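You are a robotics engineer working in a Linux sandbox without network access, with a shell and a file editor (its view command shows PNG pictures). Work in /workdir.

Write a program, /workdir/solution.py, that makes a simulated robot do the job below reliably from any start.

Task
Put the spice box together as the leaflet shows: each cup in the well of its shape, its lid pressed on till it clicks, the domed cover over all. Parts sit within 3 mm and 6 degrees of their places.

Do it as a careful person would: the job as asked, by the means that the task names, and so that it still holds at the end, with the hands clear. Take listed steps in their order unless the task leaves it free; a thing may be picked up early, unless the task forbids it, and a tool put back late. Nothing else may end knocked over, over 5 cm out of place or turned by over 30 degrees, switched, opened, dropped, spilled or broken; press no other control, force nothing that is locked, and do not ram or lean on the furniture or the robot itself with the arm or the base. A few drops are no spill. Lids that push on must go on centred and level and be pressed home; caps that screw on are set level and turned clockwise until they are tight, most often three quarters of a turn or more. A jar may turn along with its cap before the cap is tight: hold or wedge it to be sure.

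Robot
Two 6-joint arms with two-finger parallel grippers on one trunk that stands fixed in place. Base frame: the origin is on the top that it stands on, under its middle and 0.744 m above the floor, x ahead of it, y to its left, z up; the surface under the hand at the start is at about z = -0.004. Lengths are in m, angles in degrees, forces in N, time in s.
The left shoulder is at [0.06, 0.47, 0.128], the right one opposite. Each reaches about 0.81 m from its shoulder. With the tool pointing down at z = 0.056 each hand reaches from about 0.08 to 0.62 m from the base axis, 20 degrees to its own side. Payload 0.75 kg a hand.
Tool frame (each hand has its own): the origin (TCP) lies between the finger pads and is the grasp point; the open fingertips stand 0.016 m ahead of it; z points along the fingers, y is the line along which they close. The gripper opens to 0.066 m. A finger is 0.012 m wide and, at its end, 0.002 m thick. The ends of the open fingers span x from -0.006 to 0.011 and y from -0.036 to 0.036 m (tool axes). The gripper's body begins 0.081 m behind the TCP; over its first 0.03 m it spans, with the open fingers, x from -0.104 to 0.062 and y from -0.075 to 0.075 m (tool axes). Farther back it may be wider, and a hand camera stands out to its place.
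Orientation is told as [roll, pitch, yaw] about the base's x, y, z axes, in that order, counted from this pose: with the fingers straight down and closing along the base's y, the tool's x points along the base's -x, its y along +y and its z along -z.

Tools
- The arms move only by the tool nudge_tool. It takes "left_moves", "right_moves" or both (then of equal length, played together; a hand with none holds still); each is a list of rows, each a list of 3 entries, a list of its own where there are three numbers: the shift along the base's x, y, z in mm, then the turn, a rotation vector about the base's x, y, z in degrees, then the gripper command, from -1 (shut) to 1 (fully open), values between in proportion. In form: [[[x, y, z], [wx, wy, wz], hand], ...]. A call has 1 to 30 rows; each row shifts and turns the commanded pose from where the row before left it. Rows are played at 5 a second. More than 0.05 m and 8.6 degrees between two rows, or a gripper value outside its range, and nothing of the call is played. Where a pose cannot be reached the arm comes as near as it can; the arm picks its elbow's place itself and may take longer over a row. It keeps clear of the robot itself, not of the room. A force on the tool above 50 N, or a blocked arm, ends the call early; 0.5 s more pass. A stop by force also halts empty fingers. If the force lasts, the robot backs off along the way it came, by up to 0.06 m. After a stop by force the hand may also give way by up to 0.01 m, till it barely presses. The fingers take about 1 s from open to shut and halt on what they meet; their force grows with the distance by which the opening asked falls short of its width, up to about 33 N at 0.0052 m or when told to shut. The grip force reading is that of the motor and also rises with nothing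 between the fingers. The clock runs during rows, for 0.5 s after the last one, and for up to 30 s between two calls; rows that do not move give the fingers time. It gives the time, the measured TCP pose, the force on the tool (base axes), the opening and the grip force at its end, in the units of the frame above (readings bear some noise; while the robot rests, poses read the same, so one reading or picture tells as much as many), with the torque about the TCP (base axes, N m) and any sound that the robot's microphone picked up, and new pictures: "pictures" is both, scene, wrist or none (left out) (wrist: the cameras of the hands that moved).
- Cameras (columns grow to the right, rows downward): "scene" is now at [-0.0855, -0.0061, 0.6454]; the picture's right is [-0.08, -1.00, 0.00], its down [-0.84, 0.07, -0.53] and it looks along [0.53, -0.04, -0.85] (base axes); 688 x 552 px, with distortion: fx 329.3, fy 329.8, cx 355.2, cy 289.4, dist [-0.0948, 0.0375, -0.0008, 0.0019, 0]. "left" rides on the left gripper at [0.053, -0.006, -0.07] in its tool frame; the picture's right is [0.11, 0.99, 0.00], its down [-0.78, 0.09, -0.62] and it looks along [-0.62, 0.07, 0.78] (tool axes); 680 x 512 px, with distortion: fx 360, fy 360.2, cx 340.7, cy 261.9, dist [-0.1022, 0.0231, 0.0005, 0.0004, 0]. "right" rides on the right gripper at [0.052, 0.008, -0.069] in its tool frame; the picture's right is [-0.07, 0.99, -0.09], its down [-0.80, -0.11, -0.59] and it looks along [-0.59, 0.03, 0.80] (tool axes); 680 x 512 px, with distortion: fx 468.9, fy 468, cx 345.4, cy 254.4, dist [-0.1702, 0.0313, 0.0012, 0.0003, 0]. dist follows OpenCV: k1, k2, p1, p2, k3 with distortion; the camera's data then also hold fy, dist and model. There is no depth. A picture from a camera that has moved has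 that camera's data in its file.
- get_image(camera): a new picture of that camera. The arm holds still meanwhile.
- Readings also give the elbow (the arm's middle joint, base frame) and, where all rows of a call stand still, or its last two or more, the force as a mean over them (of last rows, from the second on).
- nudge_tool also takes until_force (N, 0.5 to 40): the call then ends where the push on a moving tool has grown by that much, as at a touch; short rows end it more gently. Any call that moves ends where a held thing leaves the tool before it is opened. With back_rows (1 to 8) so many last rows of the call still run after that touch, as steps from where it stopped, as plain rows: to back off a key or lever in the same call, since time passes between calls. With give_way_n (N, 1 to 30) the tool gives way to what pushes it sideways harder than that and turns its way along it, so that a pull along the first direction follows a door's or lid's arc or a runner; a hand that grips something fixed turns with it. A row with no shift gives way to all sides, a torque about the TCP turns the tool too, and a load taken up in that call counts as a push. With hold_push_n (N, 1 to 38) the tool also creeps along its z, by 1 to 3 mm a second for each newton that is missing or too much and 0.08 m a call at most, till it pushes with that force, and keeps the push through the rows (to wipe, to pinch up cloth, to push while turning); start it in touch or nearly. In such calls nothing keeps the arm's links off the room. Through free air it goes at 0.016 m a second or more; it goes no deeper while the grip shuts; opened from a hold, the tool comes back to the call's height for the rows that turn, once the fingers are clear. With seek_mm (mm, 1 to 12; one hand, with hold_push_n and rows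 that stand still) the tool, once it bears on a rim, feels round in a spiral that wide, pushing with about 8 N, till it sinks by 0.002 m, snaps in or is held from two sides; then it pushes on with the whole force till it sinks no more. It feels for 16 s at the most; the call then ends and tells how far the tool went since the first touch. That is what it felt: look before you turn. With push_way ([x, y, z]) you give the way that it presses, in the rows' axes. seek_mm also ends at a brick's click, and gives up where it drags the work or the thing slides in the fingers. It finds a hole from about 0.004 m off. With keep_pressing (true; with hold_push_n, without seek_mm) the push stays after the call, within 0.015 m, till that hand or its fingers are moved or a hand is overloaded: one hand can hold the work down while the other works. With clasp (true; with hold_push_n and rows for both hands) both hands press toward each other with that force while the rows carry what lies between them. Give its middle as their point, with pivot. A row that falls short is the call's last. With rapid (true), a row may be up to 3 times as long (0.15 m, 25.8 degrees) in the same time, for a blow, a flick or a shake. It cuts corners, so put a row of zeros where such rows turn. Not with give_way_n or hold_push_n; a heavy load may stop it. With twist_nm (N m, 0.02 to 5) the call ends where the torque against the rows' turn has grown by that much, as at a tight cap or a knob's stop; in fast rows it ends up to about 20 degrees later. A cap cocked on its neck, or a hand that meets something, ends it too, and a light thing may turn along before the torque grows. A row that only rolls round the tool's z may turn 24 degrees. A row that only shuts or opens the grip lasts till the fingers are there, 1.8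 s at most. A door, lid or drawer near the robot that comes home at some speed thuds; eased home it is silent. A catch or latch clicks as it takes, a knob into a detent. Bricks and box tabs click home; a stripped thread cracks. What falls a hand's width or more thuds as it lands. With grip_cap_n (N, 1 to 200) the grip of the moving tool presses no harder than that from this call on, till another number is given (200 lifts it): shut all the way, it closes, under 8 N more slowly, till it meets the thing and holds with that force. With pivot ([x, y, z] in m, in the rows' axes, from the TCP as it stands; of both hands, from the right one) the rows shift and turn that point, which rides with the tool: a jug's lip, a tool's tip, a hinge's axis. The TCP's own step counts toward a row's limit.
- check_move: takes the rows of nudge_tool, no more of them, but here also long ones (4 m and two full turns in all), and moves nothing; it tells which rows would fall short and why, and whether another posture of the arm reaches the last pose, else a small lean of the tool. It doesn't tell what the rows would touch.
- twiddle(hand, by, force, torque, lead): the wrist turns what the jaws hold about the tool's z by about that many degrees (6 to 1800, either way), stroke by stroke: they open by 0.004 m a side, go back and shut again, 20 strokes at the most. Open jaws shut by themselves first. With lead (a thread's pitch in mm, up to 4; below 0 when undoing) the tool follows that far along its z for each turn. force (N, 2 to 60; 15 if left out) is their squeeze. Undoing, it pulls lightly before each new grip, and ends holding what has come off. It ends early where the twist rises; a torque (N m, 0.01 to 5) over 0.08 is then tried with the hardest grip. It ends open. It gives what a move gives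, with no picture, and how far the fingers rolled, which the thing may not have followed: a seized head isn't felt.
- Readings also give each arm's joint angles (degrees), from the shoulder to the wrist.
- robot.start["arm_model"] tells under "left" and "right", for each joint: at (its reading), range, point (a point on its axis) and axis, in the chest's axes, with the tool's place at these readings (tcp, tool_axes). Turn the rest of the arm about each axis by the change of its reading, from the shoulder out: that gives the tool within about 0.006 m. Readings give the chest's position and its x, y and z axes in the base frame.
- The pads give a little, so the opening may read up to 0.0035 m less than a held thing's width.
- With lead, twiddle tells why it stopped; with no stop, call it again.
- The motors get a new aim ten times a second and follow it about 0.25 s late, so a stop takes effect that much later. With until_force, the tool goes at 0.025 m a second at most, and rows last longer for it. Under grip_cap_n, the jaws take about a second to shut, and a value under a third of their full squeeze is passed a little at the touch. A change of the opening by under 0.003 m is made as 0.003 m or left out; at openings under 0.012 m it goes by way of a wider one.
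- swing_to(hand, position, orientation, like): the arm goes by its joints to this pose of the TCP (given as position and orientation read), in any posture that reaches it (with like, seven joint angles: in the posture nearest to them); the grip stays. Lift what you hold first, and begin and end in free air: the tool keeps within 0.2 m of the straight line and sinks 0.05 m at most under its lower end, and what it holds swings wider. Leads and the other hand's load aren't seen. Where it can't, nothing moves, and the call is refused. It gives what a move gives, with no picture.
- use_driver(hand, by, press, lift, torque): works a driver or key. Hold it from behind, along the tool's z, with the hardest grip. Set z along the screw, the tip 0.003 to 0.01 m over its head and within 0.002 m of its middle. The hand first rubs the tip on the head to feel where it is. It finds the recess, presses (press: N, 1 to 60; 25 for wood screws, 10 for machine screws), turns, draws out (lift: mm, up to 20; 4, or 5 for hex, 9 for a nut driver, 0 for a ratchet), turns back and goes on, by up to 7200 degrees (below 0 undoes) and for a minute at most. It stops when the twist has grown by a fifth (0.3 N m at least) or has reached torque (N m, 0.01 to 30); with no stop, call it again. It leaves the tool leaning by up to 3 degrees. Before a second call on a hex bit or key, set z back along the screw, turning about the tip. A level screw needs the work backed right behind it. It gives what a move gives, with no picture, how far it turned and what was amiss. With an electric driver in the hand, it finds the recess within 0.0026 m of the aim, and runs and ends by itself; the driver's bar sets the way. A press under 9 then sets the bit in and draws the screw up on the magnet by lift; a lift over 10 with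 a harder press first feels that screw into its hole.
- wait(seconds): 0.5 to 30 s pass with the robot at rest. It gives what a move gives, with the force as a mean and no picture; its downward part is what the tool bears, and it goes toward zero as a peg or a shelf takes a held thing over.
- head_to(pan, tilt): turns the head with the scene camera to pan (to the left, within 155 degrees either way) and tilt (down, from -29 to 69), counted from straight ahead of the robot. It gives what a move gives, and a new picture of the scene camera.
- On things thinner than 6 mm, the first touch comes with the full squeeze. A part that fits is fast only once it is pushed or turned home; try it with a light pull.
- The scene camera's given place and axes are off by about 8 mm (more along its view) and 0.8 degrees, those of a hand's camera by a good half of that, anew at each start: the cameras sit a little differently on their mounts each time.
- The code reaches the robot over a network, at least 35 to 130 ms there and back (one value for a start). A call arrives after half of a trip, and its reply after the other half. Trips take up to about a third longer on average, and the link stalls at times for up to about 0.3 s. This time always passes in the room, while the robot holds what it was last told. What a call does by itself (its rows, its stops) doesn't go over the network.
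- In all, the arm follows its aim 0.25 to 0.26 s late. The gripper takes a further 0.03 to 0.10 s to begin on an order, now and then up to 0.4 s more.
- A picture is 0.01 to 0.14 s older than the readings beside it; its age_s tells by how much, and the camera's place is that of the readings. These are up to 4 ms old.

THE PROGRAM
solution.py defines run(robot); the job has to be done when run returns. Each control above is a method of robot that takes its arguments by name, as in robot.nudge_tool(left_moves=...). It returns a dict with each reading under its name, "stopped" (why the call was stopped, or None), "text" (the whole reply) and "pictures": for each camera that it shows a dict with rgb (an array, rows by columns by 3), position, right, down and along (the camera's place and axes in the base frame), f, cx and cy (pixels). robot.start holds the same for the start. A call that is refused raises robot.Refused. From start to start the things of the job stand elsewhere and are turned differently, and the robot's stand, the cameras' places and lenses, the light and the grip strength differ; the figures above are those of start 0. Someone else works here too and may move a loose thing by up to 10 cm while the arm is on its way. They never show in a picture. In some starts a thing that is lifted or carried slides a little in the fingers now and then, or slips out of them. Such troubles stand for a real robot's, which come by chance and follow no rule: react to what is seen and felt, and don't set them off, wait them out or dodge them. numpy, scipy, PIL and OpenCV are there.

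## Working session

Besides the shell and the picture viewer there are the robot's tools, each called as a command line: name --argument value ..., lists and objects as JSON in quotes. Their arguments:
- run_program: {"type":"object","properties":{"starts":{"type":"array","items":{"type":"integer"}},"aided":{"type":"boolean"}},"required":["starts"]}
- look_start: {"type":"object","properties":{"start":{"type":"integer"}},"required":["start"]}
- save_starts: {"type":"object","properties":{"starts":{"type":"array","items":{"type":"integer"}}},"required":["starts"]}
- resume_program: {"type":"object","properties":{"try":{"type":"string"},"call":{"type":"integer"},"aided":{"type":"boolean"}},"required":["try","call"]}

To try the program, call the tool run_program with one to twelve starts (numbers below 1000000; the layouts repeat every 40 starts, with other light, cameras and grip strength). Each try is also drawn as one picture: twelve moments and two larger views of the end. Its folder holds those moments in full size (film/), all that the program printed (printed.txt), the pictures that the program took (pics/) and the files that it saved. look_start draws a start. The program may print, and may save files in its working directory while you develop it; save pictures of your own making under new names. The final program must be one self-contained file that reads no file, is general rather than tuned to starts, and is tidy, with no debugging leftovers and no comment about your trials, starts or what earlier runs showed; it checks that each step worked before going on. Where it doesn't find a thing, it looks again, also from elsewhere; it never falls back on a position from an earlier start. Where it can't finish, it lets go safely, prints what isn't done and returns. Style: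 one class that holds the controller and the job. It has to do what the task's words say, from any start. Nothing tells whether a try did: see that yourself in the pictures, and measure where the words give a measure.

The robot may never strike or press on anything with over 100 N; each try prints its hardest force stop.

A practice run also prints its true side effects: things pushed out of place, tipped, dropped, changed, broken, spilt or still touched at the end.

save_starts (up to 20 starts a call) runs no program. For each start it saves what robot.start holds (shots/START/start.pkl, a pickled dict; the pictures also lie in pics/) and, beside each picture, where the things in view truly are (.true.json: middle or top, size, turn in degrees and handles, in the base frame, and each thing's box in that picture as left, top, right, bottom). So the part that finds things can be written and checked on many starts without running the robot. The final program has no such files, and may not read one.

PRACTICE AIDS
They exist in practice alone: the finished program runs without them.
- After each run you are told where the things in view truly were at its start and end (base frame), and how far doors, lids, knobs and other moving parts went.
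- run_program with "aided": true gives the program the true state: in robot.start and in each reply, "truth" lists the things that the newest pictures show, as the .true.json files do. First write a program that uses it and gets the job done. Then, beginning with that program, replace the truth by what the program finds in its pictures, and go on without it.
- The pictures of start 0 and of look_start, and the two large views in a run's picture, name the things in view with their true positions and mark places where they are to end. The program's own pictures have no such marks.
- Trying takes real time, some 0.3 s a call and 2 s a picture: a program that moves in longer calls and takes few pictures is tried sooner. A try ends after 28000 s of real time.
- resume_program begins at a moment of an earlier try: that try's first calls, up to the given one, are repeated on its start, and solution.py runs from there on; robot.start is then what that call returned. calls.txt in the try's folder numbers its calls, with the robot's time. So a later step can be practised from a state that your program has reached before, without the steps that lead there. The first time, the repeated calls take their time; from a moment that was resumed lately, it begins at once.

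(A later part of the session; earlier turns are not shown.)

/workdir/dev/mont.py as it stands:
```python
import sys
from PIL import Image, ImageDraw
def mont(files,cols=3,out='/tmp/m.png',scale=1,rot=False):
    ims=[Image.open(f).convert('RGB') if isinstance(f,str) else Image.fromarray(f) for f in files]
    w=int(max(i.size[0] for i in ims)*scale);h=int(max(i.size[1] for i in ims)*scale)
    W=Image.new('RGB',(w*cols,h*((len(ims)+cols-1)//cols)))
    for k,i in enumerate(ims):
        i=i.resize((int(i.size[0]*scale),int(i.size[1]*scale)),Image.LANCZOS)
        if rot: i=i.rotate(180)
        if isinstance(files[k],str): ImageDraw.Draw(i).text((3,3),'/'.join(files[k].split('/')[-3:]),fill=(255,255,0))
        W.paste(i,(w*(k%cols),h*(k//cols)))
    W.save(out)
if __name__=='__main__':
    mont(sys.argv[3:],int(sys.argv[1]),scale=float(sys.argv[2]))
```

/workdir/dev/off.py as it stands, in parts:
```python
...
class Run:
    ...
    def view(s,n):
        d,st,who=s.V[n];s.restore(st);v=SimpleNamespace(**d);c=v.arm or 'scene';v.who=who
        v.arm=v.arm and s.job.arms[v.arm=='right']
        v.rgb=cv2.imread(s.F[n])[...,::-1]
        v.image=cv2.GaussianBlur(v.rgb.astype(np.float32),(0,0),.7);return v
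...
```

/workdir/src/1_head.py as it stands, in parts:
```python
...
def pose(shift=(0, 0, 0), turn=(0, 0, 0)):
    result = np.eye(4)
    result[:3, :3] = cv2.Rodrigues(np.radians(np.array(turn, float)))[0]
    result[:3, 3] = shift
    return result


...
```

```bash
cd /workdir; cat src/7_choose.py src/8_job.py; ls dev; cat dev/mk.sh dev/ed.py dev/off.py dev/n.sh dev/sum.py dev/res.py
```

```text
    # ---- Choosing how to carry a part

    def seat_of(self, part):
        if part.kind == "cup":
            return self.base.pose @ well_pose(part.shape, self.scale)
        if part.kind == "lid":
            rim = self.cups[part.shape].pose @ pose((0, 0, HEIGHTS["cup"] * self.scale))
            return raised(upright(rim), -PLUG * self.scale)
        return raised(self.base.pose, BASE_PROFILE[-1][1] * self.scale)

    def width_of(self, part, grasp):
        """How wide a part is between the fingers; a grasp is a tool pose in the part's frame."""
        return np.ptp(part.solids[-1].points[:, :2] @ unit(grasp[:2, 1])) * self.scale

    def efforts(self, arm, part, frame, grasps):
        """The effort of each grasp on a part at frame, for each of the TURNS about the part."""
        posts = self.posts(skip=[part])
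        opening = self.width_of(part, grasps[0]) + GAPE
        table = np.empty((len(grasps), len(TURNS)))
        for row, column in np.ndindex(table.shape):
            tool = frame @ spin(TURNS[column]) @ grasps[row]
            effort = self.effort(arm, raised(tool, HANDLING[part.kind].hover), posts, posts, opening)
            if effort < math.inf:
                effort = max(effort, self.effort(arm, tool, posts, posts, opening))
            table[row, column] = effort
        return table

    def free_spots(self, part):
        """Places to set a part down: those near to both shoulders, and some near to the part."""
        radius = np.ptp(part.solids[0].points[:, 0]) / 2 + 22
        grid = np.mgrid[90:520:25, -400:401:25].reshape(2, -1).T
        feet = [(*arm.shoulder[:2], 155, 10) for arm in self.arms]
        posts = np.vstack([self.posts(skip=[part]), feet])
        spots = [spot for spot in grid[self.on_table(grid, radius + 20)]
                 if self.room(np.array([[*spot, self.table, radius]]), posts) > 0]
        shared = sorted(spots, key=lambda spot: max(norm(spot - arm.shoulder[:2]) for arm in self.arms))
        near = sorted(spots, key=lambda spot: norm(spot - part.pose[:2, 3]))
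        return [pose((*spot, self.table)) for spot in shared[:8] + shared[8:32:4] + near[:9:3]]

    def easiest_way(self, part):
        """The easiest arm, grasp and goal for a part: its seat, or a spot to take it anew from."""
        def combined(first, second):
            """Efforts of taking and putting, for each turn of the part in between."""
            return first + np.array([np.roll(second, -k, 1) for k in range(len(TURNS))])

        def ways(frame, afterwards, final):
            for arm, own, taking in starts:
                total = combined(taking, self.efforts(arm, part, frame, own)) + afterwards[:, None, None]
                turn, row, column = np.unravel_index(total.argmin(), total.shape)
                yield SimpleNamespace(effort=total.min(), arm=arm, grasp=spin(TURNS[column]) @ own[row],
                                      goal=frame @ spin(TURNS[turn]), final=final)

        grip = HANDLING[part.kind].grip * self.scale
        grasps = [tool_at((0, 0, grip + abs(lean) / 36), 0, lean) for lean in LEANS]
        step = SHAPES[part.shape].grip_step if part.kind == "cup" else 15
        widths = np.array([self.width_of(part, spin(turn)) for turn in TURNS])
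        style = (LEANS[:, None] / 12) ** 2 + np.where(TURNS % step, math.inf, (widths - min(widths)) / 5)
        holder, seat = self.holder(part), self.seat_of(part)
        if holder:
            starts = [(holder, [inv(holder.in_hand)], np.where(TURNS, math.inf, 0)[None])]
        else:
            starts = [(arm, grasps, style + self.efforts(arm, part, part.pose, grasps))
                      for arm in self.arms]
        fitting = np.where(TURNS % part.repeat, math.inf, 0)
        options = list(ways(seat, fitting, True))
        if min(way.effort for way in options) > RELAY_EFFORT:
            endings = [(combined(style, self.efforts(arm, part, seat, grasps))
                        + fitting[:, None, None]).min(0) for arm in self.arms]
            for spot in self.free_spots(part):
                rest = np.min([combined(ending, self.efforts(arm, part, spot, grasps))
                               for arm, ending in zip(self.arms, endings)], (0, 2, 3))
                options += ways(spot, rest + RELAY_EFFORT, False)
        best = min(options, key=lambda way: way.effort)
        if best.effort == math.inf:
            raise Trouble(f"the {part.name} cannot be brought to its place")
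        return best

    def plan(self, part):
        """The easiest way with a part that the robot agrees to."""
        while True:
            way = self.easiest_way(part)
            places = [way.goal] if way.arm.held else [part.pose, way.goal]
            if all(self.vet(way.arm, raised(place @ way.grasp, height))
                   for place in places for height in (0, HANDLING[part.kind].hover)):
                return way

    # ---- Handling a part

    def take(self, arm, part, grasp):
        hover = HANDLING[part.kind].hover
        width = self.width_of(part, grasp)
        self.travel(arm, raised(part.pose @ grasp, hover) @ pose((10, 0, 0)))
        self.set_grip(arm, width + GAPE)
        self.track(self.picture(arm), part, 12)
        self.settle(arm, raised(part.pose @ grasp, 25), 2., 4.)
        self.track(self.picture(arm), part, 6)
        self.settle(arm, part.pose @ grasp, 1., 1.2)
        self.set_grip(arm, 0)
        if not -5 < self.opening(arm) - width < 3:
            part.pose = None
            raise Trouble(f"the fingers missed the {part.name}")
        arm.held, arm.in_hand = part, inv(self.tool(arm)) @ part.pose
        self.track_held(self.picture(arm))
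        self.slide(arm, raised(self.tool(arm), 25))

    def bring_over(self, arm, goal, height, sideways, upward):
        self.settle(arm, raised(goal, height) @ inv(arm.in_hand), sideways, upward)

    def height_over(self, arm, goal):
        return (self.tool(arm) @ arm.in_hand)[2, 3] - goal[2, 3]

    def press(self, arm, goal, height, push, radius=0., sideways=(0, 0)):
        """Lower a part to a height over a goal and press it down, circling by a radius."""
        tool, force = raised(goal, height) @ inv(arm.in_hand), np.array([*sideways, -push])
        path = self.line(arm, self.tool(arm), tool, 1.5)
        shifts = [(0, 0, 0)] * 2 + (list(ring(radius, 0)[::6]) if radius else []) + [(0, 0, 0)]
        forces = [arm.force] * len(path) + [(arm.force + force) / 2] + [force] * (len(shifts) - 1)
        path += [inverse(arm.shoulder, pose(shift) @ tool) for shift in shifts]
        self.follow(arm, path, forces)

    def feel_in(self, arm, goal):
        """Circle under a light push until the held part sinks into the opening below it."""
        inside = level = HANDLING[arm.held.kind].entry * self.scale - 1.5
        for radius in (0, 1.4, 2.4, 3.4):
            self.press(arm, goal, level, 6., radius)
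            if self.clicked or self.height_over(arm, goal) < inside:
                return
            inside = max(inside, self.height_over(arm, goal) - 1)

    def ease_off(self, arm):
        self.follow(arm, [self.joints(arm)] * 2, [arm.force / 2, np.zeros(3)])

    def press_cup(self, arm, cup):
        """Press a cup that stands in its well home, with the fingertips wedged in its mouth."""
        def tool_in(frame):
            mouth = (frame @ pose((0, 0, HEIGHTS["cup"] * self.scale)))[:3, 3]
            return pose(mouth, turn_of(self.tool(arm))) @ pose(-PINCH)

        self.look_over(arm, cup)
        seat = self.seat_of(cup)
        arm.in_hand = inv(tool_in(seat)) @ seat
        self.set_grip(arm, self.width_of(cup, inv(arm.in_hand)) - 14)
        self.settle(arm, raised(tool_in(cup.pose), 11), 1., 2.)
        self.slide(arm, raised(tool_in(cup.pose), 2), 3.)
        push, steer = 8, np.zeros(2)
        for _ in range(20):
            height = self.height_over(arm, seat)
            self.press(arm, seat, height - 1.5, push, sideways=steer)
            drift = (self.tool(arm) @ arm.in_hand - seat)[:2, 3]
            steer = -unit(drift) * np.clip(2.5 * (norm(drift) - .6), 0, push / 4)
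            stalled = self.height_over(arm, seat) > height - .5
            if push < 47 and self.reading[arm.side + "_contact_force"][2] < 37:
                push += 4 if stalled else 2
            elif stalled:
                break
        self.ease_off(arm)
        self.set_grip(arm, self.opening(arm) - 5)
        self.rise(arm, cup)
        cup.on_base = inv(self.base.pose) @ pose(seat[:3, 3], (0, 0, yaw_of(cup.pose)))

    def rise(self, arm, part):
        """Draw the empty fingers off a part, to where their camera shows it."""
        self.slide(arm, raised(self.tool(arm), 25), 5.)
        self.slide(arm, raised(self.tool(arm), HANDLING[part.kind].hover - 25) @ pose((10, 0, 0)))
        self.set_grip(arm, OPEN)

    def let_go(self, arm):
        part = arm.held
        self.set_grip(arm, self.opening(arm) + GAPE)
        arm.held = None
        self.rise(arm, part)

    def set_down(self, arm, goal):
        part = arm.held
        self.travel(arm, raised(goal, 30) @ inv(arm.in_hand))
        self.track_held(self.picture(arm))
        self.bring_over(arm, goal, 6, 3., 3.)
        self.press(arm, goal, 0, 3.)
        self.ease_off(arm)
        part.pose = goal
        self.let_go(arm)
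        self.track(self.picture(arm), part, 12)

    def put_in(self, arm, turn):
        """Bring the held part over its seat, work it in and let go if it has gone in."""
        part = arm.held
        _, hover, entry, pushes = HANDLING[part.kind]
        entry *= self.scale
        self.travel(arm, raised(self.seat_of(part) @ turn, hover) @ inv(arm.in_hand))
        for height in (hover - 5 if part is self.cover else 21, entry + 4):
            view = self.picture(arm)
            self.track_held(view)
            if part is not self.cover:
                self.track(view, self.base, 3)
            if part.kind == "lid":
                self.track_seated(view, self.cups[part.shape])
            goal = self.seat_of(part) @ turn
            self.bring_over(arm, goal, height, 1.2, 3.)
        self.bring_over(arm, goal, entry + 4, .8, 2.)
        self.clicked = False
        self.feel_in(arm, goal)
        for push in pushes:
            if not self.clicked:
                self.press(arm, goal, self.height_over(arm, goal) - 2, push)
        self.ease_off(arm)
        if part.kind == "lid":
            part.pose, part.seated = goal, self.clicked
            if not self.clicked:
                raise Trouble(f"the {part.name} does not click")
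        else:
            self.track_held(self.picture(arm))
            aside, height, turned_by = self.seat_error(part)
            if aside > 6 or height > (2.5 if part is self.cover else entry - 1) or turned_by > 9:
                raise Trouble(f"the {part.name} does not go in")
        part.on_base = inv(self.base.pose) @ part.pose
        self.let_go(arm)
        if part.kind != "cup":
            self.check_seated(arm, part)

    def seat_error(self, part):
        """How far a part is beside and above its seat, and by how much it is turned or tilted."""
        off = inv(self.seat_of(part)) @ part.pose
        yaw = yaw_of(off)
        fitting = yaw if part.repeat == 15 else round(yaw / part.repeat) * part.repeat
        return norm(off[:2, 3]), off[2, 3], norm(turn_of(off @ spin(-fitting)))

    def look_over(self, arm, part):
        """Measure a part that was put in; one that has gone astray is to be taken anew."""
        view = self.picture(arm)
        if part is not self.cover:
            self.track(view, self.base, 8)
        fit = self.fit(view, part, part.pose, (2, 2, 2, 3, 3, 4), 8.)
        part.pose, part.on_base = fit.pose, inv(self.base.pose) @ fit.pose
        aside, _, turned_by = self.seat_error(part)
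        if not part.seated and (fit.quality < .55 or aside > 6 or turned_by > 11):
            part.on_base = None
            self.set_pose(part, None if fit.quality < .55 else fit.pose)
            raise Trouble(f"the {part.name} has not stayed in its place")
        return view

    def check_seated(self, arm, part):
        view = self.look_over(arm, part)
        _, height, turned_by = self.seat_error(part)
        if not part.seated and (height > 2.4 or turned_by > 4):
            if part is self.cover or turned_by > 4:
                part.on_base, part.pose = None, upright(part.pose)
            raise Trouble(f"the {part.name} is not quite home")
        part.seated = True
        self.track_seated(view, part)

    def recover(self):
        """After trouble: give up what is not held fast, and lift the hands clear."""
        for arm in self.arms:
            part = arm.held
            if part and self.opening(arm) < 6:
                part.pose = arm.held = None
            if not arm.held and arm.grip < 0:
                self.set_grip(arm, self.opening(arm) + GAPE)
            tool = self.tool(arm)
            rise = self.table + (170 if arm.held is self.cover else 125) - tool[2, 3]
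            if rise > 0:
                path = self.line(arm, tool, raised(tool, rise), 12.)
                self.follow(arm, np.clip(path, JOINT_MIN, JOINT_MAX))

    # ---- The job

    def advance(self, part):
        """Bring a part one step on: to its seat, or to where it can be taken anew."""
        self.watch(self.picture())
        self.find_missing()
        for needed in (self.base, part):
            if needed.pose is None:
                raise Trouble(f"the {needed.name} is not to be found")
        way = self.plan(part)
        arm, turn = way.arm, inv(self.seat_of(part)) @ way.goal
        if part.on_base is not None:
            self.travel(arm, raised(part.pose @ way.grasp, HANDLING[part.kind].hover) @ pose((10, 0, 0)))
            if part.kind == "cup":
                self.press_cup(arm, part)
            self.check_seated(arm, part)
            return
        if not arm.held:
            if part is self.cover and way.final and self.seat_error(part)[0] > 150:
                self.travel(arm, raised(way.goal @ way.grasp, 25))
                self.track(self.picture(arm), self.base, 8)
            self.take(arm, part, way.grasp)
        if way.final:
            self.put_in(arm, turn)
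        else:
            self.set_down(arm, way.goal)

    def survey(self):
        self.withdraw()
        self.calibrate()
        self.find_table()

    def install(self, part):
        for _ in range(6):
            if part.seated:
                return
            self.advance(part)
        raise Trouble(f"the {part.name} gets no nearer to its place")

    def attempt(self, step, *arguments):
        """Do a step, recovering from trouble and trying again. Returns whether it worked."""
        for tries in range(7):
            try:
                if tries:
                    self.recover()
                step(*arguments)
                return True
            except (Trouble, self.robot.Refused) as trouble:
                print(trouble)
        return False

    def run(self):
        self.fold_arms()
        self.robot.head_to(pan=0, tilt=60)
        self.find_table()
        if self.attempt(self.survey):
            all(self.attempt(self.install, part) for part in self.parts[1:])
        self.attempt(self.withdraw)
        print("not done:", [part.name for part in self.parts[1:] if not part.seated])


def run(robot):
    SpiceBoxJob(robot).run()
a10.py
a2.py
a3.py
a4.py
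a5.py
a6.py
a7.py
a8.py
a9.py
b0.py
c1.py
c2.py
c3.py
c4.py
c5.py
cal.pkl
cal2.pkl
e1.py
e2.py
ed.py
fits.pkl
g1.py
g2.py
g3.py
g4.py
g5.py
g6.py
g7.py
g8.py
h1.py
mk.sh
mont.py
n.sh
off.py
p1.py
p2.py
p3.py
q.py
r.py
res.py
s1.py
s2.py
show.py
sum.py
trace.txt
truth.py
v0.py
wrap.py
x1.py
x2.py
x3.py
x4.py
x5.py
xlib.py
#!/bin/bash
# mk.sh [extra.py] : development build;  mk.sh final : plain build
cd /workdir; cat src/[0-8]_*.py > solution.py
[ "$1" = final ] && exit
echo "TRACE='$(cat dev/trace.txt)'" >> solution.py
cat dev/wrap.py >> solution.py
if [ -n "$1" ]; then cat dev/$1 >> solution.py; else echo "def extra(job): pass" >> solution.py; fi
python3 -m py_compile solution.py
def sub(f,a,b,n=1):
    f=F(f);s=open(f).read(); assert s.count(a)>=1,(f,a); open(f,'w').write(s.replace(a,b) if n==0 else s.replace(a,b,n))
def cut(f,a,b,new):
    f=F(f);s=open(f).read();i=s.index(a);j=s.index(b,i) if b else len(s);open(f,'w').write(s[:i]+new+s[j:])
def F(f):
    import glob;return glob.glob(f'/workdir/src/{f}_*.py')[0] if isinstance(f,int) else f
"""offline helpers"""
import glob,sys,pickle,time
src=''.join(open(f).read() for f in sorted(glob.glob('/workdir/src/[0-8]_*.py')))
open('/tmp/sol_off.py','w').write(src);exec(compile(src,'/tmp/sol_off.py','exec'))
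from mont import mont
np.set_printoptions(suppress=True,linewidth=200,precision=2)
def load(run):
    L=pickle.load(open(f'/workdir/runs/{run}/log.pkl','rb'))
    for l in L:
        for p in l[2]['pictures'].values():
            if 'png' in p: p['rgb']=cv2.imdecode(p.pop('png'),1)
    return L
class Fake:
    def __init__(s,start): s.start=start
    def get_image(s,camera): return s.o
def views(job,L):
    T={}
    for i,l in enumerate(L):
        o=l[2]
        for t in o.get('truth',[]): T[t['name']]=pose([t['centre'][0]*1000,t['centre'][1]*1000,t['foot_top_z'][0]*1000],[0,0,t['yaw']])
        job.reading={**job.reading,**o}
        if l[0].startswith('start'): continue
        for c in o['pictures']:
            job.robot.o=o
            yield i,l[0],job.picture({'left':job.arms[0],'right':job.arms[1],'scene':None}[c]),T
def bead(v,T): return 1.2*v.focal[0]/norm(apply(T,np.array([0,0,27.]))-v.pose[:3,3])
def overlay(job,view,fits,crop=None,zoom=3,rot=False):
    im=np.clip(view.image,0,255).astype(np.uint8)
    E=[]
    for part,frame in fits:
        P,Tn,D=job.model_edges(view,part,frame)
        if len(P)==0: continue
        u,n=job.project_edges(view,frame,P,Tn);m,f=job.nearest_edges(view,u,n,D,1.,bead(view,frame));E+=[(a,bool(b)) for a,b in zip(u,f&(abs(m)<1.3))]
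    U=np.array([e[0] for e in E]) if E else np.array([[0,0],[680,512.]])
    c=(U.min(0)+U.max(0))/2;h=np.ptp(U,axis=0).max()/2*1.15+8;S=crop or 460;z=S/2/h
    im=cv2.warpAffine(im,np.array([[z,0,S/2-z*c[0]],[0,z,S/2-z*c[1]]]),(S,S),flags=cv2.INTER_CUBIC)
    for u,g in E: cv2.circle(im,tuple(np.round(((u-c)*z+S/2)*16).astype(int)),20,(0,255,0) if g else (255,0,255),-1,cv2.LINE_AA,4)
    return im[::-1,::-1].copy() if rot else im
def label(im,t): cv2.putText(im,t,(3,14),0,.45,(0,0,0),3);cv2.putText(im,t,(3,14),0,.45,(255,255,0),1);return im
def setcal(job,s):
    c=pickle.load(open('/workdir/dev/cal2.pkl','rb'))[s]
    for a,(o,m,sh) in zip(job.arms,c[0]): a.offsets,a.mount_error,a.shoulder=o,m,sh
    job.head_error,job.scale,job.table,job.base.pose=c[1:]
def profile(job,items,rr,zz,shape=None,res=.25,zoom=6):
    """items: (view, pose). returns picture of blue share and edge energy over (r,z)"""
    R,Z=np.meshgrid(np.arange(*rr,res),np.arange(zz[1],zz[0],-res));blue=R*0.;en=R*0.;cnt=R*0+1e-6
    for v,T in items:
        im=v.image;w=(im[...,2]-im[...,0])/(im.sum(2)+20);bl=(w>.02).astype(np.float32)
        gx,gy=cv2.Sobel(im,-1,1,0,scale=.125),cv2.Sobel(im,-1,0,1,scale=.125)
        if shape: o=outline(shape,0);d=outline(shape,0,1.)-o
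        else: d=ring(1,0);o=d*0
        for k in range(48):
            P=o[k]+R[...,None]*d[k]+Z[...,None]*[0,0,1];P2=o[k-1]+R[...,None]*d[k-1]+Z[...,None]*[0,0,1]
            u=to_pixels(v,apply(T,P*job.scale));t=unit(to_pixels(v,apply(T,P2*job.scale))-u)
            ok=((u>2)&(u<[678,510])).all(2)
            g=norm(sample(gx,u)*t[...,1:]-sample(gy,u)*t[...,:1],axis=2)
            blue+=ok*sample(bl,u);en+=ok*g/(g+25);cnt+=ok
    out=[]
    for a in (np.sqrt(blue/cnt),en/cnt):
        a=(a-a.min())/np.ptp(a);im=cv2.resize(cv2.applyColorMap((a*255).astype(np.uint8),cv2.COLORMAP_TURBO)[...,::-1],None,fx=zoom,fy=zoom,interpolation=cv2.INTER_NEAREST)
        st=2 if res<.3 else 5
        for r in range(int(np.ceil(rr[0]/st))*st,int(rr[1]),st):
            x=int((r-rr[0])/res*zoom+zoom/2);im[::3,x]=255;cv2.putText(im,str(r),(x+1,10),0,.35,(255,255,255))
        for z in range(int(zz[0]//st)*st+st,int(zz[1]),st):
            y=int((zz[1]-z)/res*zoom+zoom/2);im[y,::3]=255;cv2.putText(im,str(z),(1,y-1),0,.35,(255,255,255))
        out.append(im)
    return out
def tname(p): return {'base':'spice box base','cover':'domed cover','cup':f'{p.shape} spice cup','lid':f'{p.shape} copper lid'}[p.kind]
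class Run:
    def __init__(s,run):
        s.dir=glob.glob(f'/workdir/runs/{run}')[0];V,s.fits,s.calls,s.end=pickle.load(open(s.dir+'/log.pkl','rb'));s.V={v[0]['n']:v for v in V}
        F=sorted([f for f in glob.glob(s.dir+'/pics/*.png') if '/000_' not in f],key=lambda f:int(f.split('/')[-1].split('_')[0]));N=[c[0] for c in s.calls if c[1] in('get_image','head_to')];s.F=dict(zip(N,F[len(F)-len(N):]));assert len(F)>=len(N),(len(F),len(N))
        s.job=SpiceBoxJob(Fake(pickle.load(open('/workdir/shots/0/start.pkl','rb'))));s.P={p.name:p for p in s.job.parts}
    def restore(s,st):
        j=s.job
        for n,(T,se) in st['parts'].items(): s.P[n].pose=T;s.P[n].on_base,s.P[n].seated=se
        for a,b in zip(j.arms,st['arms']): a.offsets,a.mount_error,a.shoulder,h,a.in_hand,a.mount=b;a.held=h and s.P[h]
        j.head_error,j.scale,j.table=st['glob'];j.leaflet,j.table_edges,j.strays,j.grey,j.blue=(*st['extra'],0,0)[:5];s.truth=st['truth']
    def view(s,n):
        d,st,who=s.V[n];s.restore(st);v=SimpleNamespace(**d);c=v.arm or 'scene';v.who=who
        v.arm=v.arm and s.job.arms[v.arm=='right']
        v.rgb=cv2.imread(s.F[n])[...,::-1]
        v.image=cv2.GaussianBlur(v.rgb.astype(np.float32),(0,0),.7);return v
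    def each(s,name=None,who=None):
        for n,pn,guess,spread,reach,T,q,c,w,parts in s.fits:
            if (name is None or name in pn) and (who is None or w in who.split()):
                v=s.view(n)
                for k,(P,se) in parts.items(): s.P[k].pose=P;s.P[k].on_base,s.P[k].seated=se
                yield SimpleNamespace(view=v,part=s.P[pn],guess=guess,spread=spread,reach=reach,pose=T,quality=q,count=c,who=w,n=n)
#!/bin/bash
# n.sh run [from] [to] : compact notes
awk -v a=${2:-0} -v b=${3:-99999} '$1>=a && $1<=b' /workdir/runs/$1/notes.txt | grep -v -E "${X:-settle|s advance|recover|adjust}" | sed -E 's/ +/ /g; s/\[ /[/g; s/ \]/]/g; s/^([0-9]+) [0-9]+s/\1/'
"""sum.py NNN : one block per try"""
import sys,glob,re,pickle,numpy as np
for d in sorted(glob.glob(f'/workdir/runs/{sys.argv[1]}_start*'),key=lambda d:int(d.split('start')[-1])):
    L=[re.sub(r' +',' ',l.strip()).replace('[ ','[').replace(' ]',']') for l in open(d+'/notes.txt')]
    C=pickle.load(open(d+'/log.pkl','rb'))[2]
    F=max(np.linalg.norm(c[3].get(s+'_contact_force',0)) for c in C for s in('left','right'))
    print('==',d.split('/')[-1],L[-1],'Fmax %.0f'%F,'checks',sum('CHECK' in l for l in L),'short',sum('out of reach' in l for l in L),'circles',sum(bool(re.search(r'press 6.0 [1-9]',l)) for l in L),'relays',sum('RELAY' in l for l in L))
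    print('  seat',' '.join(re.sub(r'.*q0\.\d+ ','',l) for l in L if 'seat check_seated' in l))
    print('  snap',[L[i+1].split()[3] for i,l in enumerate(L) if 'snap' in l],'minq',{k:min(float(m[1]) for l in L if (m:=re.search(k+r'.* q([\d.]+)/',l))) for k in('held','track base')})
    for l in L:
        if '!! advance' in l or '!! survey' in l or ('TEXT' in l and not re.search('snap|out of reach|stopped',l)): print('  ',l[:120])
        m=re.search(r'(held \d+|track base) q\S+ \[([^]]*)\] \[([^]]*)\]',l)
        if m and (np.linalg.norm(np.array(m[2].split(),float))>3.5 or np.linalg.norm(np.array(m[3].split(),float))>5): print('    ',l[:100])
"""res.py RUN N : writes dev/r.py, which restores the job's state at picture N of that run"""
from off import *
import base64
R=Run(sys.argv[1]);n=int(sys.argv[2]);st=R.V[n][1]
rd={}
for c in R.calls:
    if c[0]<=n: rd.update(c[3])
open('/workdir/dev/r.py','w').write('''import base64
ST,RD=pickle.loads(base64.b64decode(%r))
def extra(job): pass
_init=Dev.__init__
def init(s,r):
    cam=dict(right=[1,0,0],down=[0,1,0],along=[0,0,1],position=[0,0,0])
    r.start={**RD,**r.start,'pictures':dict(left=cam,right=cam)};r.n=%d;_init(s,r)
def again(j):
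    P={p.name:p for p in j.parts}
    for n,(T,se) in ST['parts'].items(): P[n].pose=T;P[n].on_base,P[n].seated=se
    for a,b in zip(j.arms,ST['arms']):
        a.offsets,a.mount_error,a.shoulder,h,a.in_hand,a.mount=b;a.held=h and P[h];a.grip=-1. if h else 1.;a.command=a.command+sag(j.joints(a))
    j.head_error,j.scale,j.table=ST['glob'];j.leaflet,j.table_edges,j.strays,j.grey,j.blue=ST['extra']
    all(j.attempt(j.install,p) for p in [p for p in j.parts if not p.seated][:%d]);j.attempt(j.withdraw)
Dev.__init__=init;Dev.run=again
'''%(base64.b64encode(pickle.dumps((st,rd))).decode(),n,int(sys.argv[3])))
```

```bash
cd /workdir/dev; cat wrap.py show.py; ls ../runs | tail -20; ./n.sh 018_start5 160 200; echo; ./n.sh 018_start5 325 360
```

```text
# ======== development wrapper ========
import pickle, copy, sys, traceback, time
np.set_printoptions(suppress=True, linewidth=220, precision=1)
def tname(p): return {'base':'spice box base','cover':'domed cover','cup':f'{p.shape} spice cup','lid':f'{p.shape} copper lid'}[p.kind]
def short(T): return '%s%s'%(T[:3,3],turn_of(T))
class Proxy:
    def __init__(s,r):
        s.r=r;s.start=r.start;s.Refused=r.Refused;s.n=0;s.T={};s.t=0;s.f=open('notes.txt','w');s.take(r.start);s.calls=[]
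    def note(s,*a): print('%d %.0fs'%(s.n,s.t),*a,file=s.f,flush=True)
    def take(s,o):
        for t in o.get('truth',[]): s.T[t['name']]=dict(t,n=s.n)
        s.t=o.get('t',s.t)
    def __getattr__(s,name):
        def call(**k):
            s.n+=1;o=getattr(s.r,name)(**k);s.take(o)
            if name=='check_move':
                if 'short' in o['text']: s.note('  CHECK',o['text'][:130])
                return o
            x=[l for l in o['text'].split('\n') if not l.startswith(('left_','right_','chest','head','t:','taken','stops so far')) and 'allow a turn' not in l]
            if x: s.note('  TEXT',x)
            s.calls.append((s.n,name,k,{a:b for a,b in o.items() if a not in('pictures','truth','text')}))
            return o
        return call
class Dev(SpiceBoxJob):
    def __init__(s,r): super().__init__(r);s.views=[];s.fits=[];s.note=r.note
    def state(s):
        return dict(parts={p.name:(None if p.pose is None else p.pose.copy(),(p.on_base,p.seated)) for p in s.parts},arms=[(a.offsets,a.mount_error,a.shoulder,a.held and a.held.name,a.in_hand,a.mount) for a in s.arms],glob=(s.head_error,s.scale,s.table),truth=dict(s.robot.T),extra=(s.leaflet,s.table_edges,list(s.strays),s.grey,s.blue))
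    def picture(s,arm=None):
        v=super().picture(arm);v.n=s.robot.n
        s.views.append(({k:(a.side if k=='arm' and a else a) for k,a in vars(v).items() if k!='image'},s.state(),sys._getframe(1).f_code.co_name));return v
    def fit(s,view,part,guess,spread,reach=5.):
        f=super().fit(view,part,guess,spread,reach);who=sys._getframe(1).f_code.co_name
        s.fits.append((view.n,part.name,guess,spread,reach,f.pose,f.quality,f.count,who,s.state()['parts']));return f
    def settle(s,arm,goal,*a,**k):
        n=s.robot.n;r=super().settle(arm,goal,*a,**k);T=s.tool(arm)
        s.note('  settle',s.robot.n-n,apply(T,PINCH)-apply(goal,PINCH),turn_of(T@inv(goal)));return r
    def press(s,arm,goal,h,push,*a,**k):
        r=super().press(arm,goal,h,push,*a,**k);D=s.tool(arm)@arm.in_hand
        s.note('  press',push,*a,D[:3,3]-goal[:3,3],'F',np.array(s.reading[arm.side+'_contact_force']));return r
    def track(s,view,part,radius):
        old=part.pose
        try: super().track(view,part,radius)
        finally: f=s.fits[-1];s.note('  track',part.name,'q%.2f/%d'%f[6:8],f[5][:3,3]-old[:3,3],turn_of(f[5]@inv(old)),'z%.1f'%(f[5][2,3]-s.table))
    def track_held(s,view):
        old=view.arm.held.pose;n=len(s.fits)
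        try: super().track_held(view)
        finally:
            p=view.arm.held;f=([f for f in s.fits[n:] if f[5] is p.pose]+[s.fits[n]])[0];s.note('  held',len(s.fits)-n,'q%.2f/%d'%f[6:8],f[5][:3,3]-old[:3,3],turn_of(f[5]@inv(old)),'pinch',apply(view.arm.in_hand,np.array([0,0,HANDLING[p.kind].grip*s.scale])),'w%.1f'%s.opening(view.arm))
    def seat_error(s,part):
        r=super().seat_error(part);s.note('  seat',sys._getframe(1).f_code.co_name,'q%.2f'%s.fits[-1][6],np.array(r));return r
    def track_seated(s,view,part):
        super().track_seated(view,part);f=s.fits[-1];s.note('  sits',part.name,'q%.2f/%d'%f[6:8],apply(f[5],np.array([0,0,30]))-apply(f[2],np.array([0,0,30])),turn_of(f[5]@inv(f[2])))
    def plan(s,part):
        t=time.time();w=super().plan(part);s.note('PLAN',part.name,w.arm.side,'e%.1f'%w.effort,'lean%.0f'%np.degrees(np.arcsin(-w.grasp[2,0])),'final' if w.final else 'RELAY',part.pose[:2,3],w.goal[:2,3],'%.1fs'%(time.time()-t));return w
    def adjust(s,fits):
        e=super().adjust(fits);s.note('adjust',np.array(e),'scale %.3f table %.1f'%(s.scale,s.table));return e
def traced(name):
    def show(a):
        if isinstance(a,SimpleNamespace): return getattr(a,'name',None) or getattr(a,'side',None) or ('q%.2f/%d %s'%(a.quality,a.count,short(a.pose)) if hasattr(a,'quality') else '.')
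        if isinstance(a,np.ndarray): return short(a) if a.shape==(4,4) else str(a)
        if isinstance(a,(tuple,list)): return '('+' '.join(show(b) for b in a[:6])+')'
        return '%.1f'%a if isinstance(a,float) else str(a)[:30]
    def f(s,*a,**k):
        s.note(name,*map(show,a))
        try: r=getattr(SpiceBoxJob,name)(s,*a,**k)
        except Trouble as e: s.note('  !!',name,e);raise
        if r is not None: s.note('  ->',name,show(r))
        return r
    if hasattr(SpiceBoxJob,name): setattr(Dev,name,f)
for _n in TRACE.split(): traced(_n)
def run(robot):
    r=Proxy(robot);job=Dev(r);t0=time.time()
    try: job.run();extra(job)
    except Exception: traceback.print_exc(file=sys.stdout)
    finally:
        pickle.dump((job.views,job.fits,r.calls,job.state()),open('log.pkl','wb'));r.note('real',round(time.time()-t0))
"""show.py run n1 n2 ... : pictures with the best fit of each part"""
from off import *
R=Run(sys.argv[1]);job=R.job;ims=[];N=[int(a) for a in sys.argv[2:] if a.isdigit()];crop='c' in sys.argv
for n in N:
    best={}
    for f in R.fits:
        if f[0]==n and f[6]>=best.get(f[1],(0,)*7)[6]: best[f[1]]=f
    v=R.view(n);im=v.rgb.copy();t='%d %s'%(n,v.who)
    if len(best)>3: best=dict([max(best.items(),key=lambda e:e[1][6])])
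    for name,f in best.items():
        for k,(P,se) in f[9].items(): R.P[k].pose=P;R.P[k].on_base,R.P[k].seated=se
        P,Tn,D=job.model_edges(v,R.P[name],f[5]);t+=' %s %.2f'%(name,f[6])
        if crop: ims.append(label(overlay(job,v,[(R.P[name],f[5])],480,rot=bool(v.arm)),'%d %s %.2f'%(n,name,f[6])))
        if len(P):
            u,nn=job.project_edges(v,f[5],P,Tn);m,fo=job.nearest_edges(v,u,nn,D,1.,bead(v,f[5]))
            for a,g in zip(u,fo&(abs(m)<1.3)): cv2.circle(im,tuple(np.round(a*16).astype(int)),14,(0,255,0) if g else (255,0,255),-1,cv2.LINE_AA,4)
    if not crop: ims.append(label(im[::-1,::-1].copy() if v.arm else cv2.resize(im,(680,512)),t))
mont(ims,min(len(ims),4 if crop else 3 if len(ims)!=4 else 2))
013_start6
013_start9
014_start1
014_start2
014_start3
014_start6
015_start3
016_start0
016_start3
016_start4
016_start5
016_start6
016_start7
017_start5
018_start10
018_start11
018_start3
018_start5
018_start6
018_start8
164 held 1 q0.85/109 [-0.1 0. -0.3] [-0. -0.1 -0.] pinch [3.5 -0.1 10.1] w39.0
167 held 1 q0.79/102 [0.1 0.3 -1.] [0.5 -0.7 -0.] pinch [3.1 0.1 11.] w39.0
167 track base q0.88/144 [-0.2 -0.8 0.] [-0.1 -0. -0.1] z-0.1
169 held 1 q0.85/110 [-0.2 -0.4 -0.5] [0. 0. -0.] pinch [3.3 0.1 11.7] w39.0
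169 track base q0.92/109 [-0.1 -0.2 -0.2] [0.1 -0.1 0.1] z-0.3
175 press 6.0 0 [-1.5 -1.1 9.6] F [3.1 4.3 11.9]
176 press 11 [-1.3 -0.9 9.5] F [4.6 6.2 18.4]
178 held 1 q0.84/107 [0. 0. 0.7] [-0.1 0.3 -0.] pinch [3.5 0. 11.] w39.0
178 seat put_in q0.84 [1.6 10.3 0.5]
178 !! advance the round cup does not go in
182 PLAN round cup right e0.1 lean-25 final [307.3 -132.4] [309.4 -130.5] 0.4s
184 held 28 q0.92/118 [0.3 -0. 0.7] [-0.7 0.9 -0.] pinch [3.2 -0.5 10.2] w39.0
184 track base q0.89/148 [0.4 0.2 -0.2] [-0.1 -0. -0.] z-0.4
186 held 1 q0.88/112 [-0.4 -0.2 0.3] [0.1 -0.2 0.] pinch [3.7 -0.1 10.1] w39.0
186 track base q0.91/104 [-0.4 -0.3 0.2] [0. -0.1 0.1] z-0.2
190 press 6.0 0 [0.2 -0.2 9.8] F [-0.2 -1.6 9.7]
191 press 6.0 1.4 [0.4 -0. 8.4] F [-7.9 -10.8 5.6]
192 press 11 [0.4 0.2 7.7] F [3.1 3.4 17.2]
194 held 1 q0.80/102 [0.1 0.7 -1.4] [0.4 -0.7 0.] pinch [2.8 0.3 11.3] w39.0
194 seat put_in q0.80 [0.9 6.3 0.9]

325 PLAN hexagonal cup right e1.1 lean-0 final [239.5 26.] [376.1 -128.] 4.4s
328 track hexagonal cup q0.94/160 [0.4 0.1 0.7] [0.1 -0.1 0.2] z0.6
331 track hexagonal cup q0.94/159 [0.1 -0.3 0.1] [0.1 -0. -0.3] z0.7
336 held 1 q0.95/128 [0.7 1.5 0.2] [0.4 -0.1 -0.1] pinch [3.4 0. 9.2] w36.6
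339 held 1 q0.96/131 [-0.2 0. 0.1] [-0. 0. -0.1] pinch [3.5 0.1 9.1] w36.6
339 track base q0.82/45 [-0.3 -0.1 -0.8] [0. 0.1 -0.3] z0.2
343 held 1 q0.90/123 [0.1 -0.3 0.2] [-0.3 -0.1 -0.2] pinch [3.5 -0. 8.9] w36.6
343 track base q0.88/28 [-0.1 -0.4 -0.3] [-0. 0. 0.3] z-0.1
343 !! advance the base is not where it was
350 track base q0.88/427 [2.1 -0.8 0.2] [-0. -0. 0.1] z0.2
354 PLAN hexagonal cup right e0.5 lean-0 final [226. -472.7] [375.7 -128.2] 5.6s
356 held 1 q0.95/128 [-0.1 0.4 -0.1] [0.3 0.1 0.3] pinch [3.4 0.2 9.] w36.6
356 track base q0.94/44 [0.4 -0. -0.5] [-0. -0. -0.2] z-0.3
358 held 1 q0.78/107 [0.3 -0.4 0.7] [-0.5 -1.2 -0.2] pinch [3.7 0.2 8.3] w36.6
358 track base q0.90/28 [-0.2 -0.2 0.] [-0. -0. -0.] z-0.3
358 !! advance the base is not where it was
```

```bash
cd /workdir/dev; python3 show.py 018_start5 339 343 169 178
```

```text
(no output)
```

View /tmp/m.png

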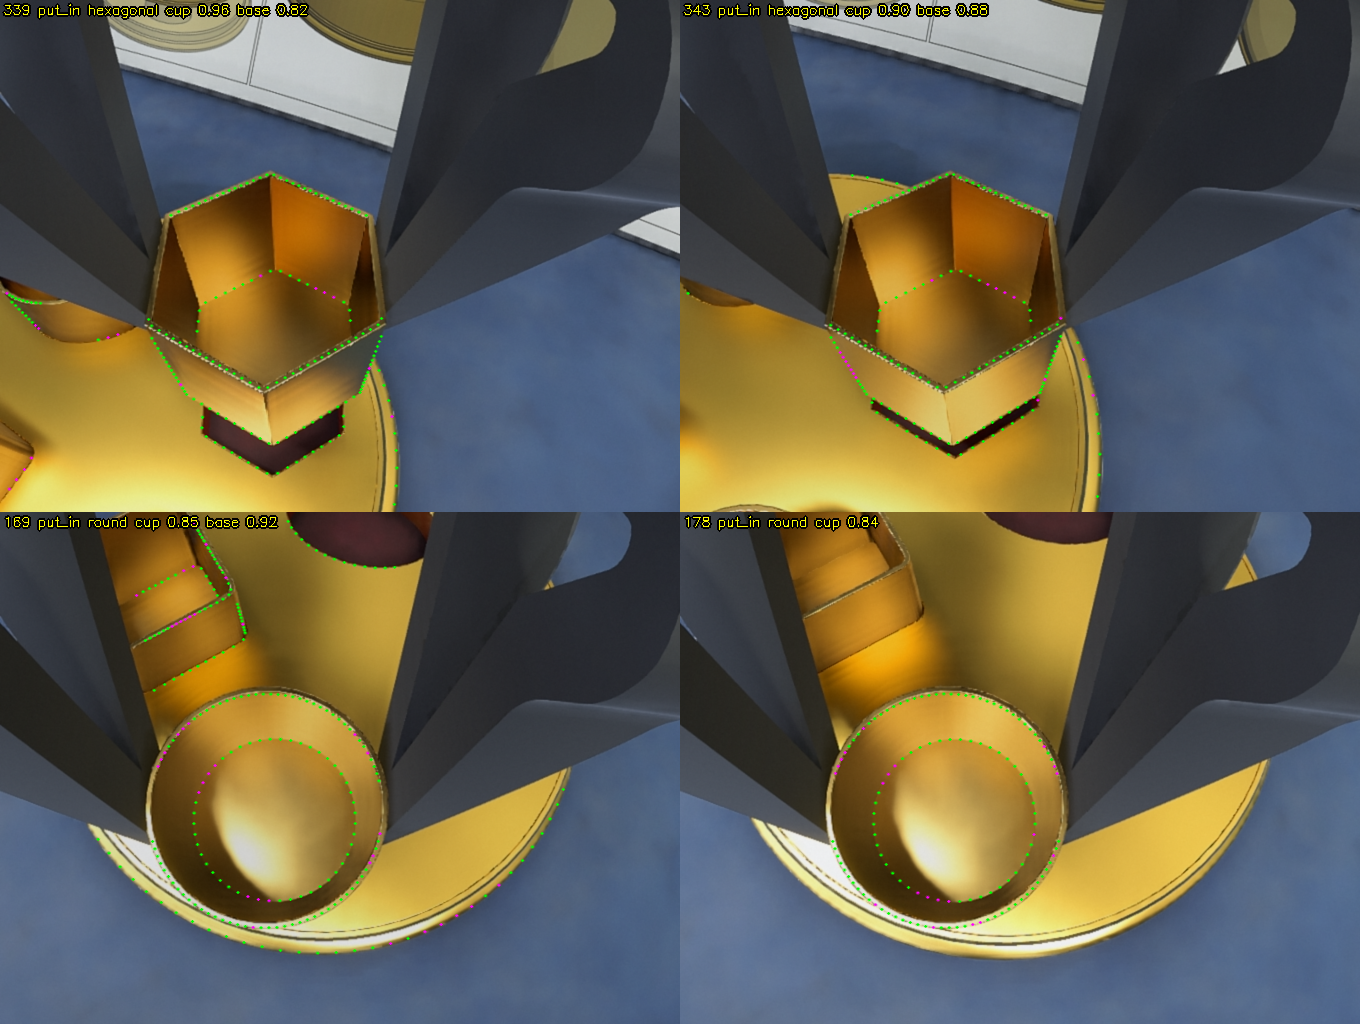

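```bash
cd /workdir/dev; grep -n "round lid" ../runs/018_start6/notes.txt | head -5; X="adjust" ./n.sh 018_start6 $(grep "PLAN round lid" ../runs/018_start6/notes.txt | head -1 | awk '{print $1-25, $1+25}') | cut -c1-220; echo; ./n.sh 018_start3 $(grep "PLAN square lid" ../runs/018_start3/notes.txt | head -1 | awk '{print $1-2, $1+45}') | cut -c1-200
```

```text
195:356 512s advance round lid
197:362 512s PLAN round lid right e13.0 lean-36 final [  74.6 -343.6] [226.4  49.6] 18.0s
199:365 529s   track round lid q1.00/136 [-0.4 -0.3  1.3] [ 0.1 -0.1 -0. ] z-0.3
207:371 534s advance round lid
208:376 534s PLAN round lid right e12.8 lean-36 final [  74.2 -343.9] [226.4  49.6] 9.2s
338 held 1 q0.94/79 [0.2 -0.1 0.3] [-0.1 0. 0.] pinch [4.3 0.4 7.3] w11.8
338 track base q0.85/237 [-0.1 -0.1 -0.1] [0.1 0. 0.1] z0.3
338 sits square cup q0.97/56 [0.2 -0.2 -0.] [0.3 0.1 -0.8]
339 settle 1 [-0.1 -0.9 -1.9] [-0.2 0.2 0.1]
340 held 1 q0.80/72 [-0.6 -0.9 1.2] [-0.1 0.9 -0.2] pinch [5.2 0.7 6.1] w11.8
340 track base q0.86/201 [-0.1 -0.1 -0.5] [0.1 -0. -0.] z-0.2
340 sits square cup q0.98/45 [0. -0.1 -0.] [0.2 -0.1 -0.2]
342 settle 2 [-0.1 -1. -1.4] [-0.5 0. 0.]
343 settle 1 [0.3 -0. -1.5] [-0.2 -0.1 -0.1]
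344 press 6.0 0 [-0.4 1.1 5.5] F [6.2 13.7 4.9]
345 press 6.0 1.4 [-0.5 1. 5.5] F [-5.2 -12.7 5.]
346 press 6.0 2.4 [-0.5 -0.4 3.5] F [-6.7 -14.7 6.6]
347 press 10 [-0.6 -0.1 3.2] F [1.2 4.6 15.9]
348 press 17 [-0.9 -0.7 2.8] F [-4.2 -8.6 16.6]
349 press 24 [-0.8 -0.3 2.5] F [1.7 4.7 25.2]
350 TEXT ['heard: snap']
350 press 30 [-1.1 -0.5 1.4] F [-1.5 -2.1 27.7]
356 track base q0.87/401 [0.3 -0.2 0.5] [-0. 0. -0.2] z0.3
356 seat look_over q0.93 [0.1 0.4 0.7]
356 seat check_seated q0.93 [0.1 0.4 0.7]
356 sits square lid q0.93/151 [0. 0.1 0.1] [0. -0. -0.1]
356 advance round lid
358 CHECK right hand would fall short: row 8 (row 8: the arm would meet the robot's body; short by 0.024 m and 5.0 degrees; no clear posture
362 PLAN round lid right e13.0 lean-36 final [74.6 -343.6] [226.4 49.6] 18.0s
363 TEXT ["right hand out of reach, approached as far as the arm can: row 16 (row 16: the arm would meet the robot's body; short by 0.005 m and 0.0 degrees)"]
365 track round lid q1.00/136 [-0.4 -0.3 1.3] [0.1 -0.1 -0.] z-0.3
366 TEXT ["right hand out of reach, approached as far as the arm can: row 1 (row 1: the arm would meet the robot's body; short by 0.007 m and 1.0 degrees)"]
367 TEXT ["right hand out of reach, approached as far as the arm can: row 1 (row 1: the arm would meet the robot's body; short by 0.009 m and 1.0 degrees)"]
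368 TEXT ["right hand out of reach, approached as far as the arm can: row 1 (row 1: the arm would meet the robot's body; short by 0.011 m and 2.0 degrees)"]
369 TEXT ["right hand out of reach, approached as far as the arm can: row 1 (row 1: the arm would meet the robot's body; short by 0.012 m and 2.0 degrees)"]
369 !! advance the right hand does not get where it should
369 recover
371 TEXT ["right hand out of reach, approached as far as the arm can: row 1 (row 1: the arm would meet the robot's body; short by 0.004 m and 0.0 degrees)"]
371 advance round lid
376 PLAN round lid right e12.8 lean-36 final [74.2 -343.9] [226.4 49.6] 9.2s
377 TEXT ["right hand out of reach, approached as far as the arm can: row 1 (row 1: the arm would meet the robot's body; short by 0.005 m and 1.0 degrees)"]
379 track round lid q1.00/138 [-0.1 -0.1 0.2] [0.1 -0. 0.] z-0.0
380 TEXT ["right hand out of reach, approached as far as the arm can: row 1 (row 1: the arm would meet the robot's body; short by 0.007 m and 1.0 degrees)"]
381 TEXT ["right hand out of reach, approached as far as the arm can: row 1 (row 1: the arm would meet the robot's body; short by 0.009 m and 1.0 degrees)"]
382 TEXT ["right hand out of reach, approached as far as the arm can: row 1 (row 1: the arm would meet the robot's body; short by 0.011 m and 2.0 degrees)"]
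383 TEXT ["right hand out of reach, approached as far as the arm can: row 1 (row 1: the arm would meet the robot's body; short by 0.012 m and 2.0 degrees)"]
383 !! advance the right hand does not get where it should
383 recover
385 TEXT ["right hand out of reach, approached as far as the arm can: row 1 (row 1: the arm would meet the robot's body; short by 0.007 m and 0.0 degrees)"]
385 advance round lid

316 PLAN square lid right e4.2 lean12 final [54.6 -143.5] [72.9 115.7] 13.3s
319 track square lid q0.93/152 [-0.1 -0.2 0.2] [0.1 -0. 0.1] z-0.0
321 track square lid q0.95/155 [-0.2 -0. 0.] [0.1 -0.1 0.2] z-0.0
327 held 1 q0.93/104 [0. -0.3 0.6] [0. -0. 0.] pinch [5.7 -0. 9.7] w11.3
328 !! advance no free way for the right arm
332 PLAN square lid right e1.0 lean12 final [55. -146.3] [72.9 115.7] 0.3s
332 !! advance no free way for the right arm
335 PLAN square lid right e1.0 lean12 final [55. -146.3] [72.9 115.7] 0.3s
335 !! advance no free way for the right arm
338 PLAN square lid right e1.0 lean12 final [55. -146.3] [72.9 115.7] 0.3s
338 !! advance no free way for the right arm
341 PLAN square lid right e1.0 lean12 final [55. -146.3] [72.9 115.7] 0.3s
341 !! advance no free way for the right arm
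344 PLAN square lid right e1.0 lean12 final [55. -146.3] [72.9 115.7] 0.3s
344 !! advance no free way for the right arm
347 PLAN square lid right e1.0 lean12 final [55. -146.3] [72.9 115.7] 0.3s
347 !! advance no free way for the right arm
349 real 456
```

```bash
cd /workdir/dev; cat > d1.py <<'E'
from off import *
ims=[]
for r in ('018_start3','018_start6'):
    R=Run(r);n=max(k for k,v in R.V.items() if v[0]['arm'] is None);v=R.view(n);ims.append(v.rgb.copy())
    print(r,n,{p.name:p.pose[:3,3].round() for p in R.job.parts if p.pose is not None})
mont(ims,2)
E
python3 d1.py
```

```text
018_start3 345 {'base': array([ 99., 151.,  -3.]), 'square cup': array([ 72., 114.,   2.]), 'round cup': array([135., 125.,   2.]), 'oval cup': array([ 62., 177.,   2.]), 'hexagonal cup': array([124., 187.,   2.]), 'square lid': array([  55., -146.,   97.]), 'round lid': array([253., 366.,  -2.]), 'oval lid': array([ -11., -171.,   -3.]), 'hexagonal lid': array([214.,  14.,  -4.]), 'cover': array([ 320., -167.,   -3.])}
018_start6 442 {'base': array([234.,   6.,  -3.]), 'square cup': array([279.,  14.,   2.]), 'round cup': array([226.,  50.,   2.]), 'oval cup': array([242., -38.,   2.]), 'hexagonal cup': array([190.,  -3.,   2.]), 'square lid': array([279.,  13.,  32.]), 'round lid': array([  74., -344.,   -3.]), 'oval lid': array([118., 325.,  -3.]), 'hexagonal lid': array([ 205., -289.,   -8.]), 'cover': array([ 352., -286.,   -3.])}
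```

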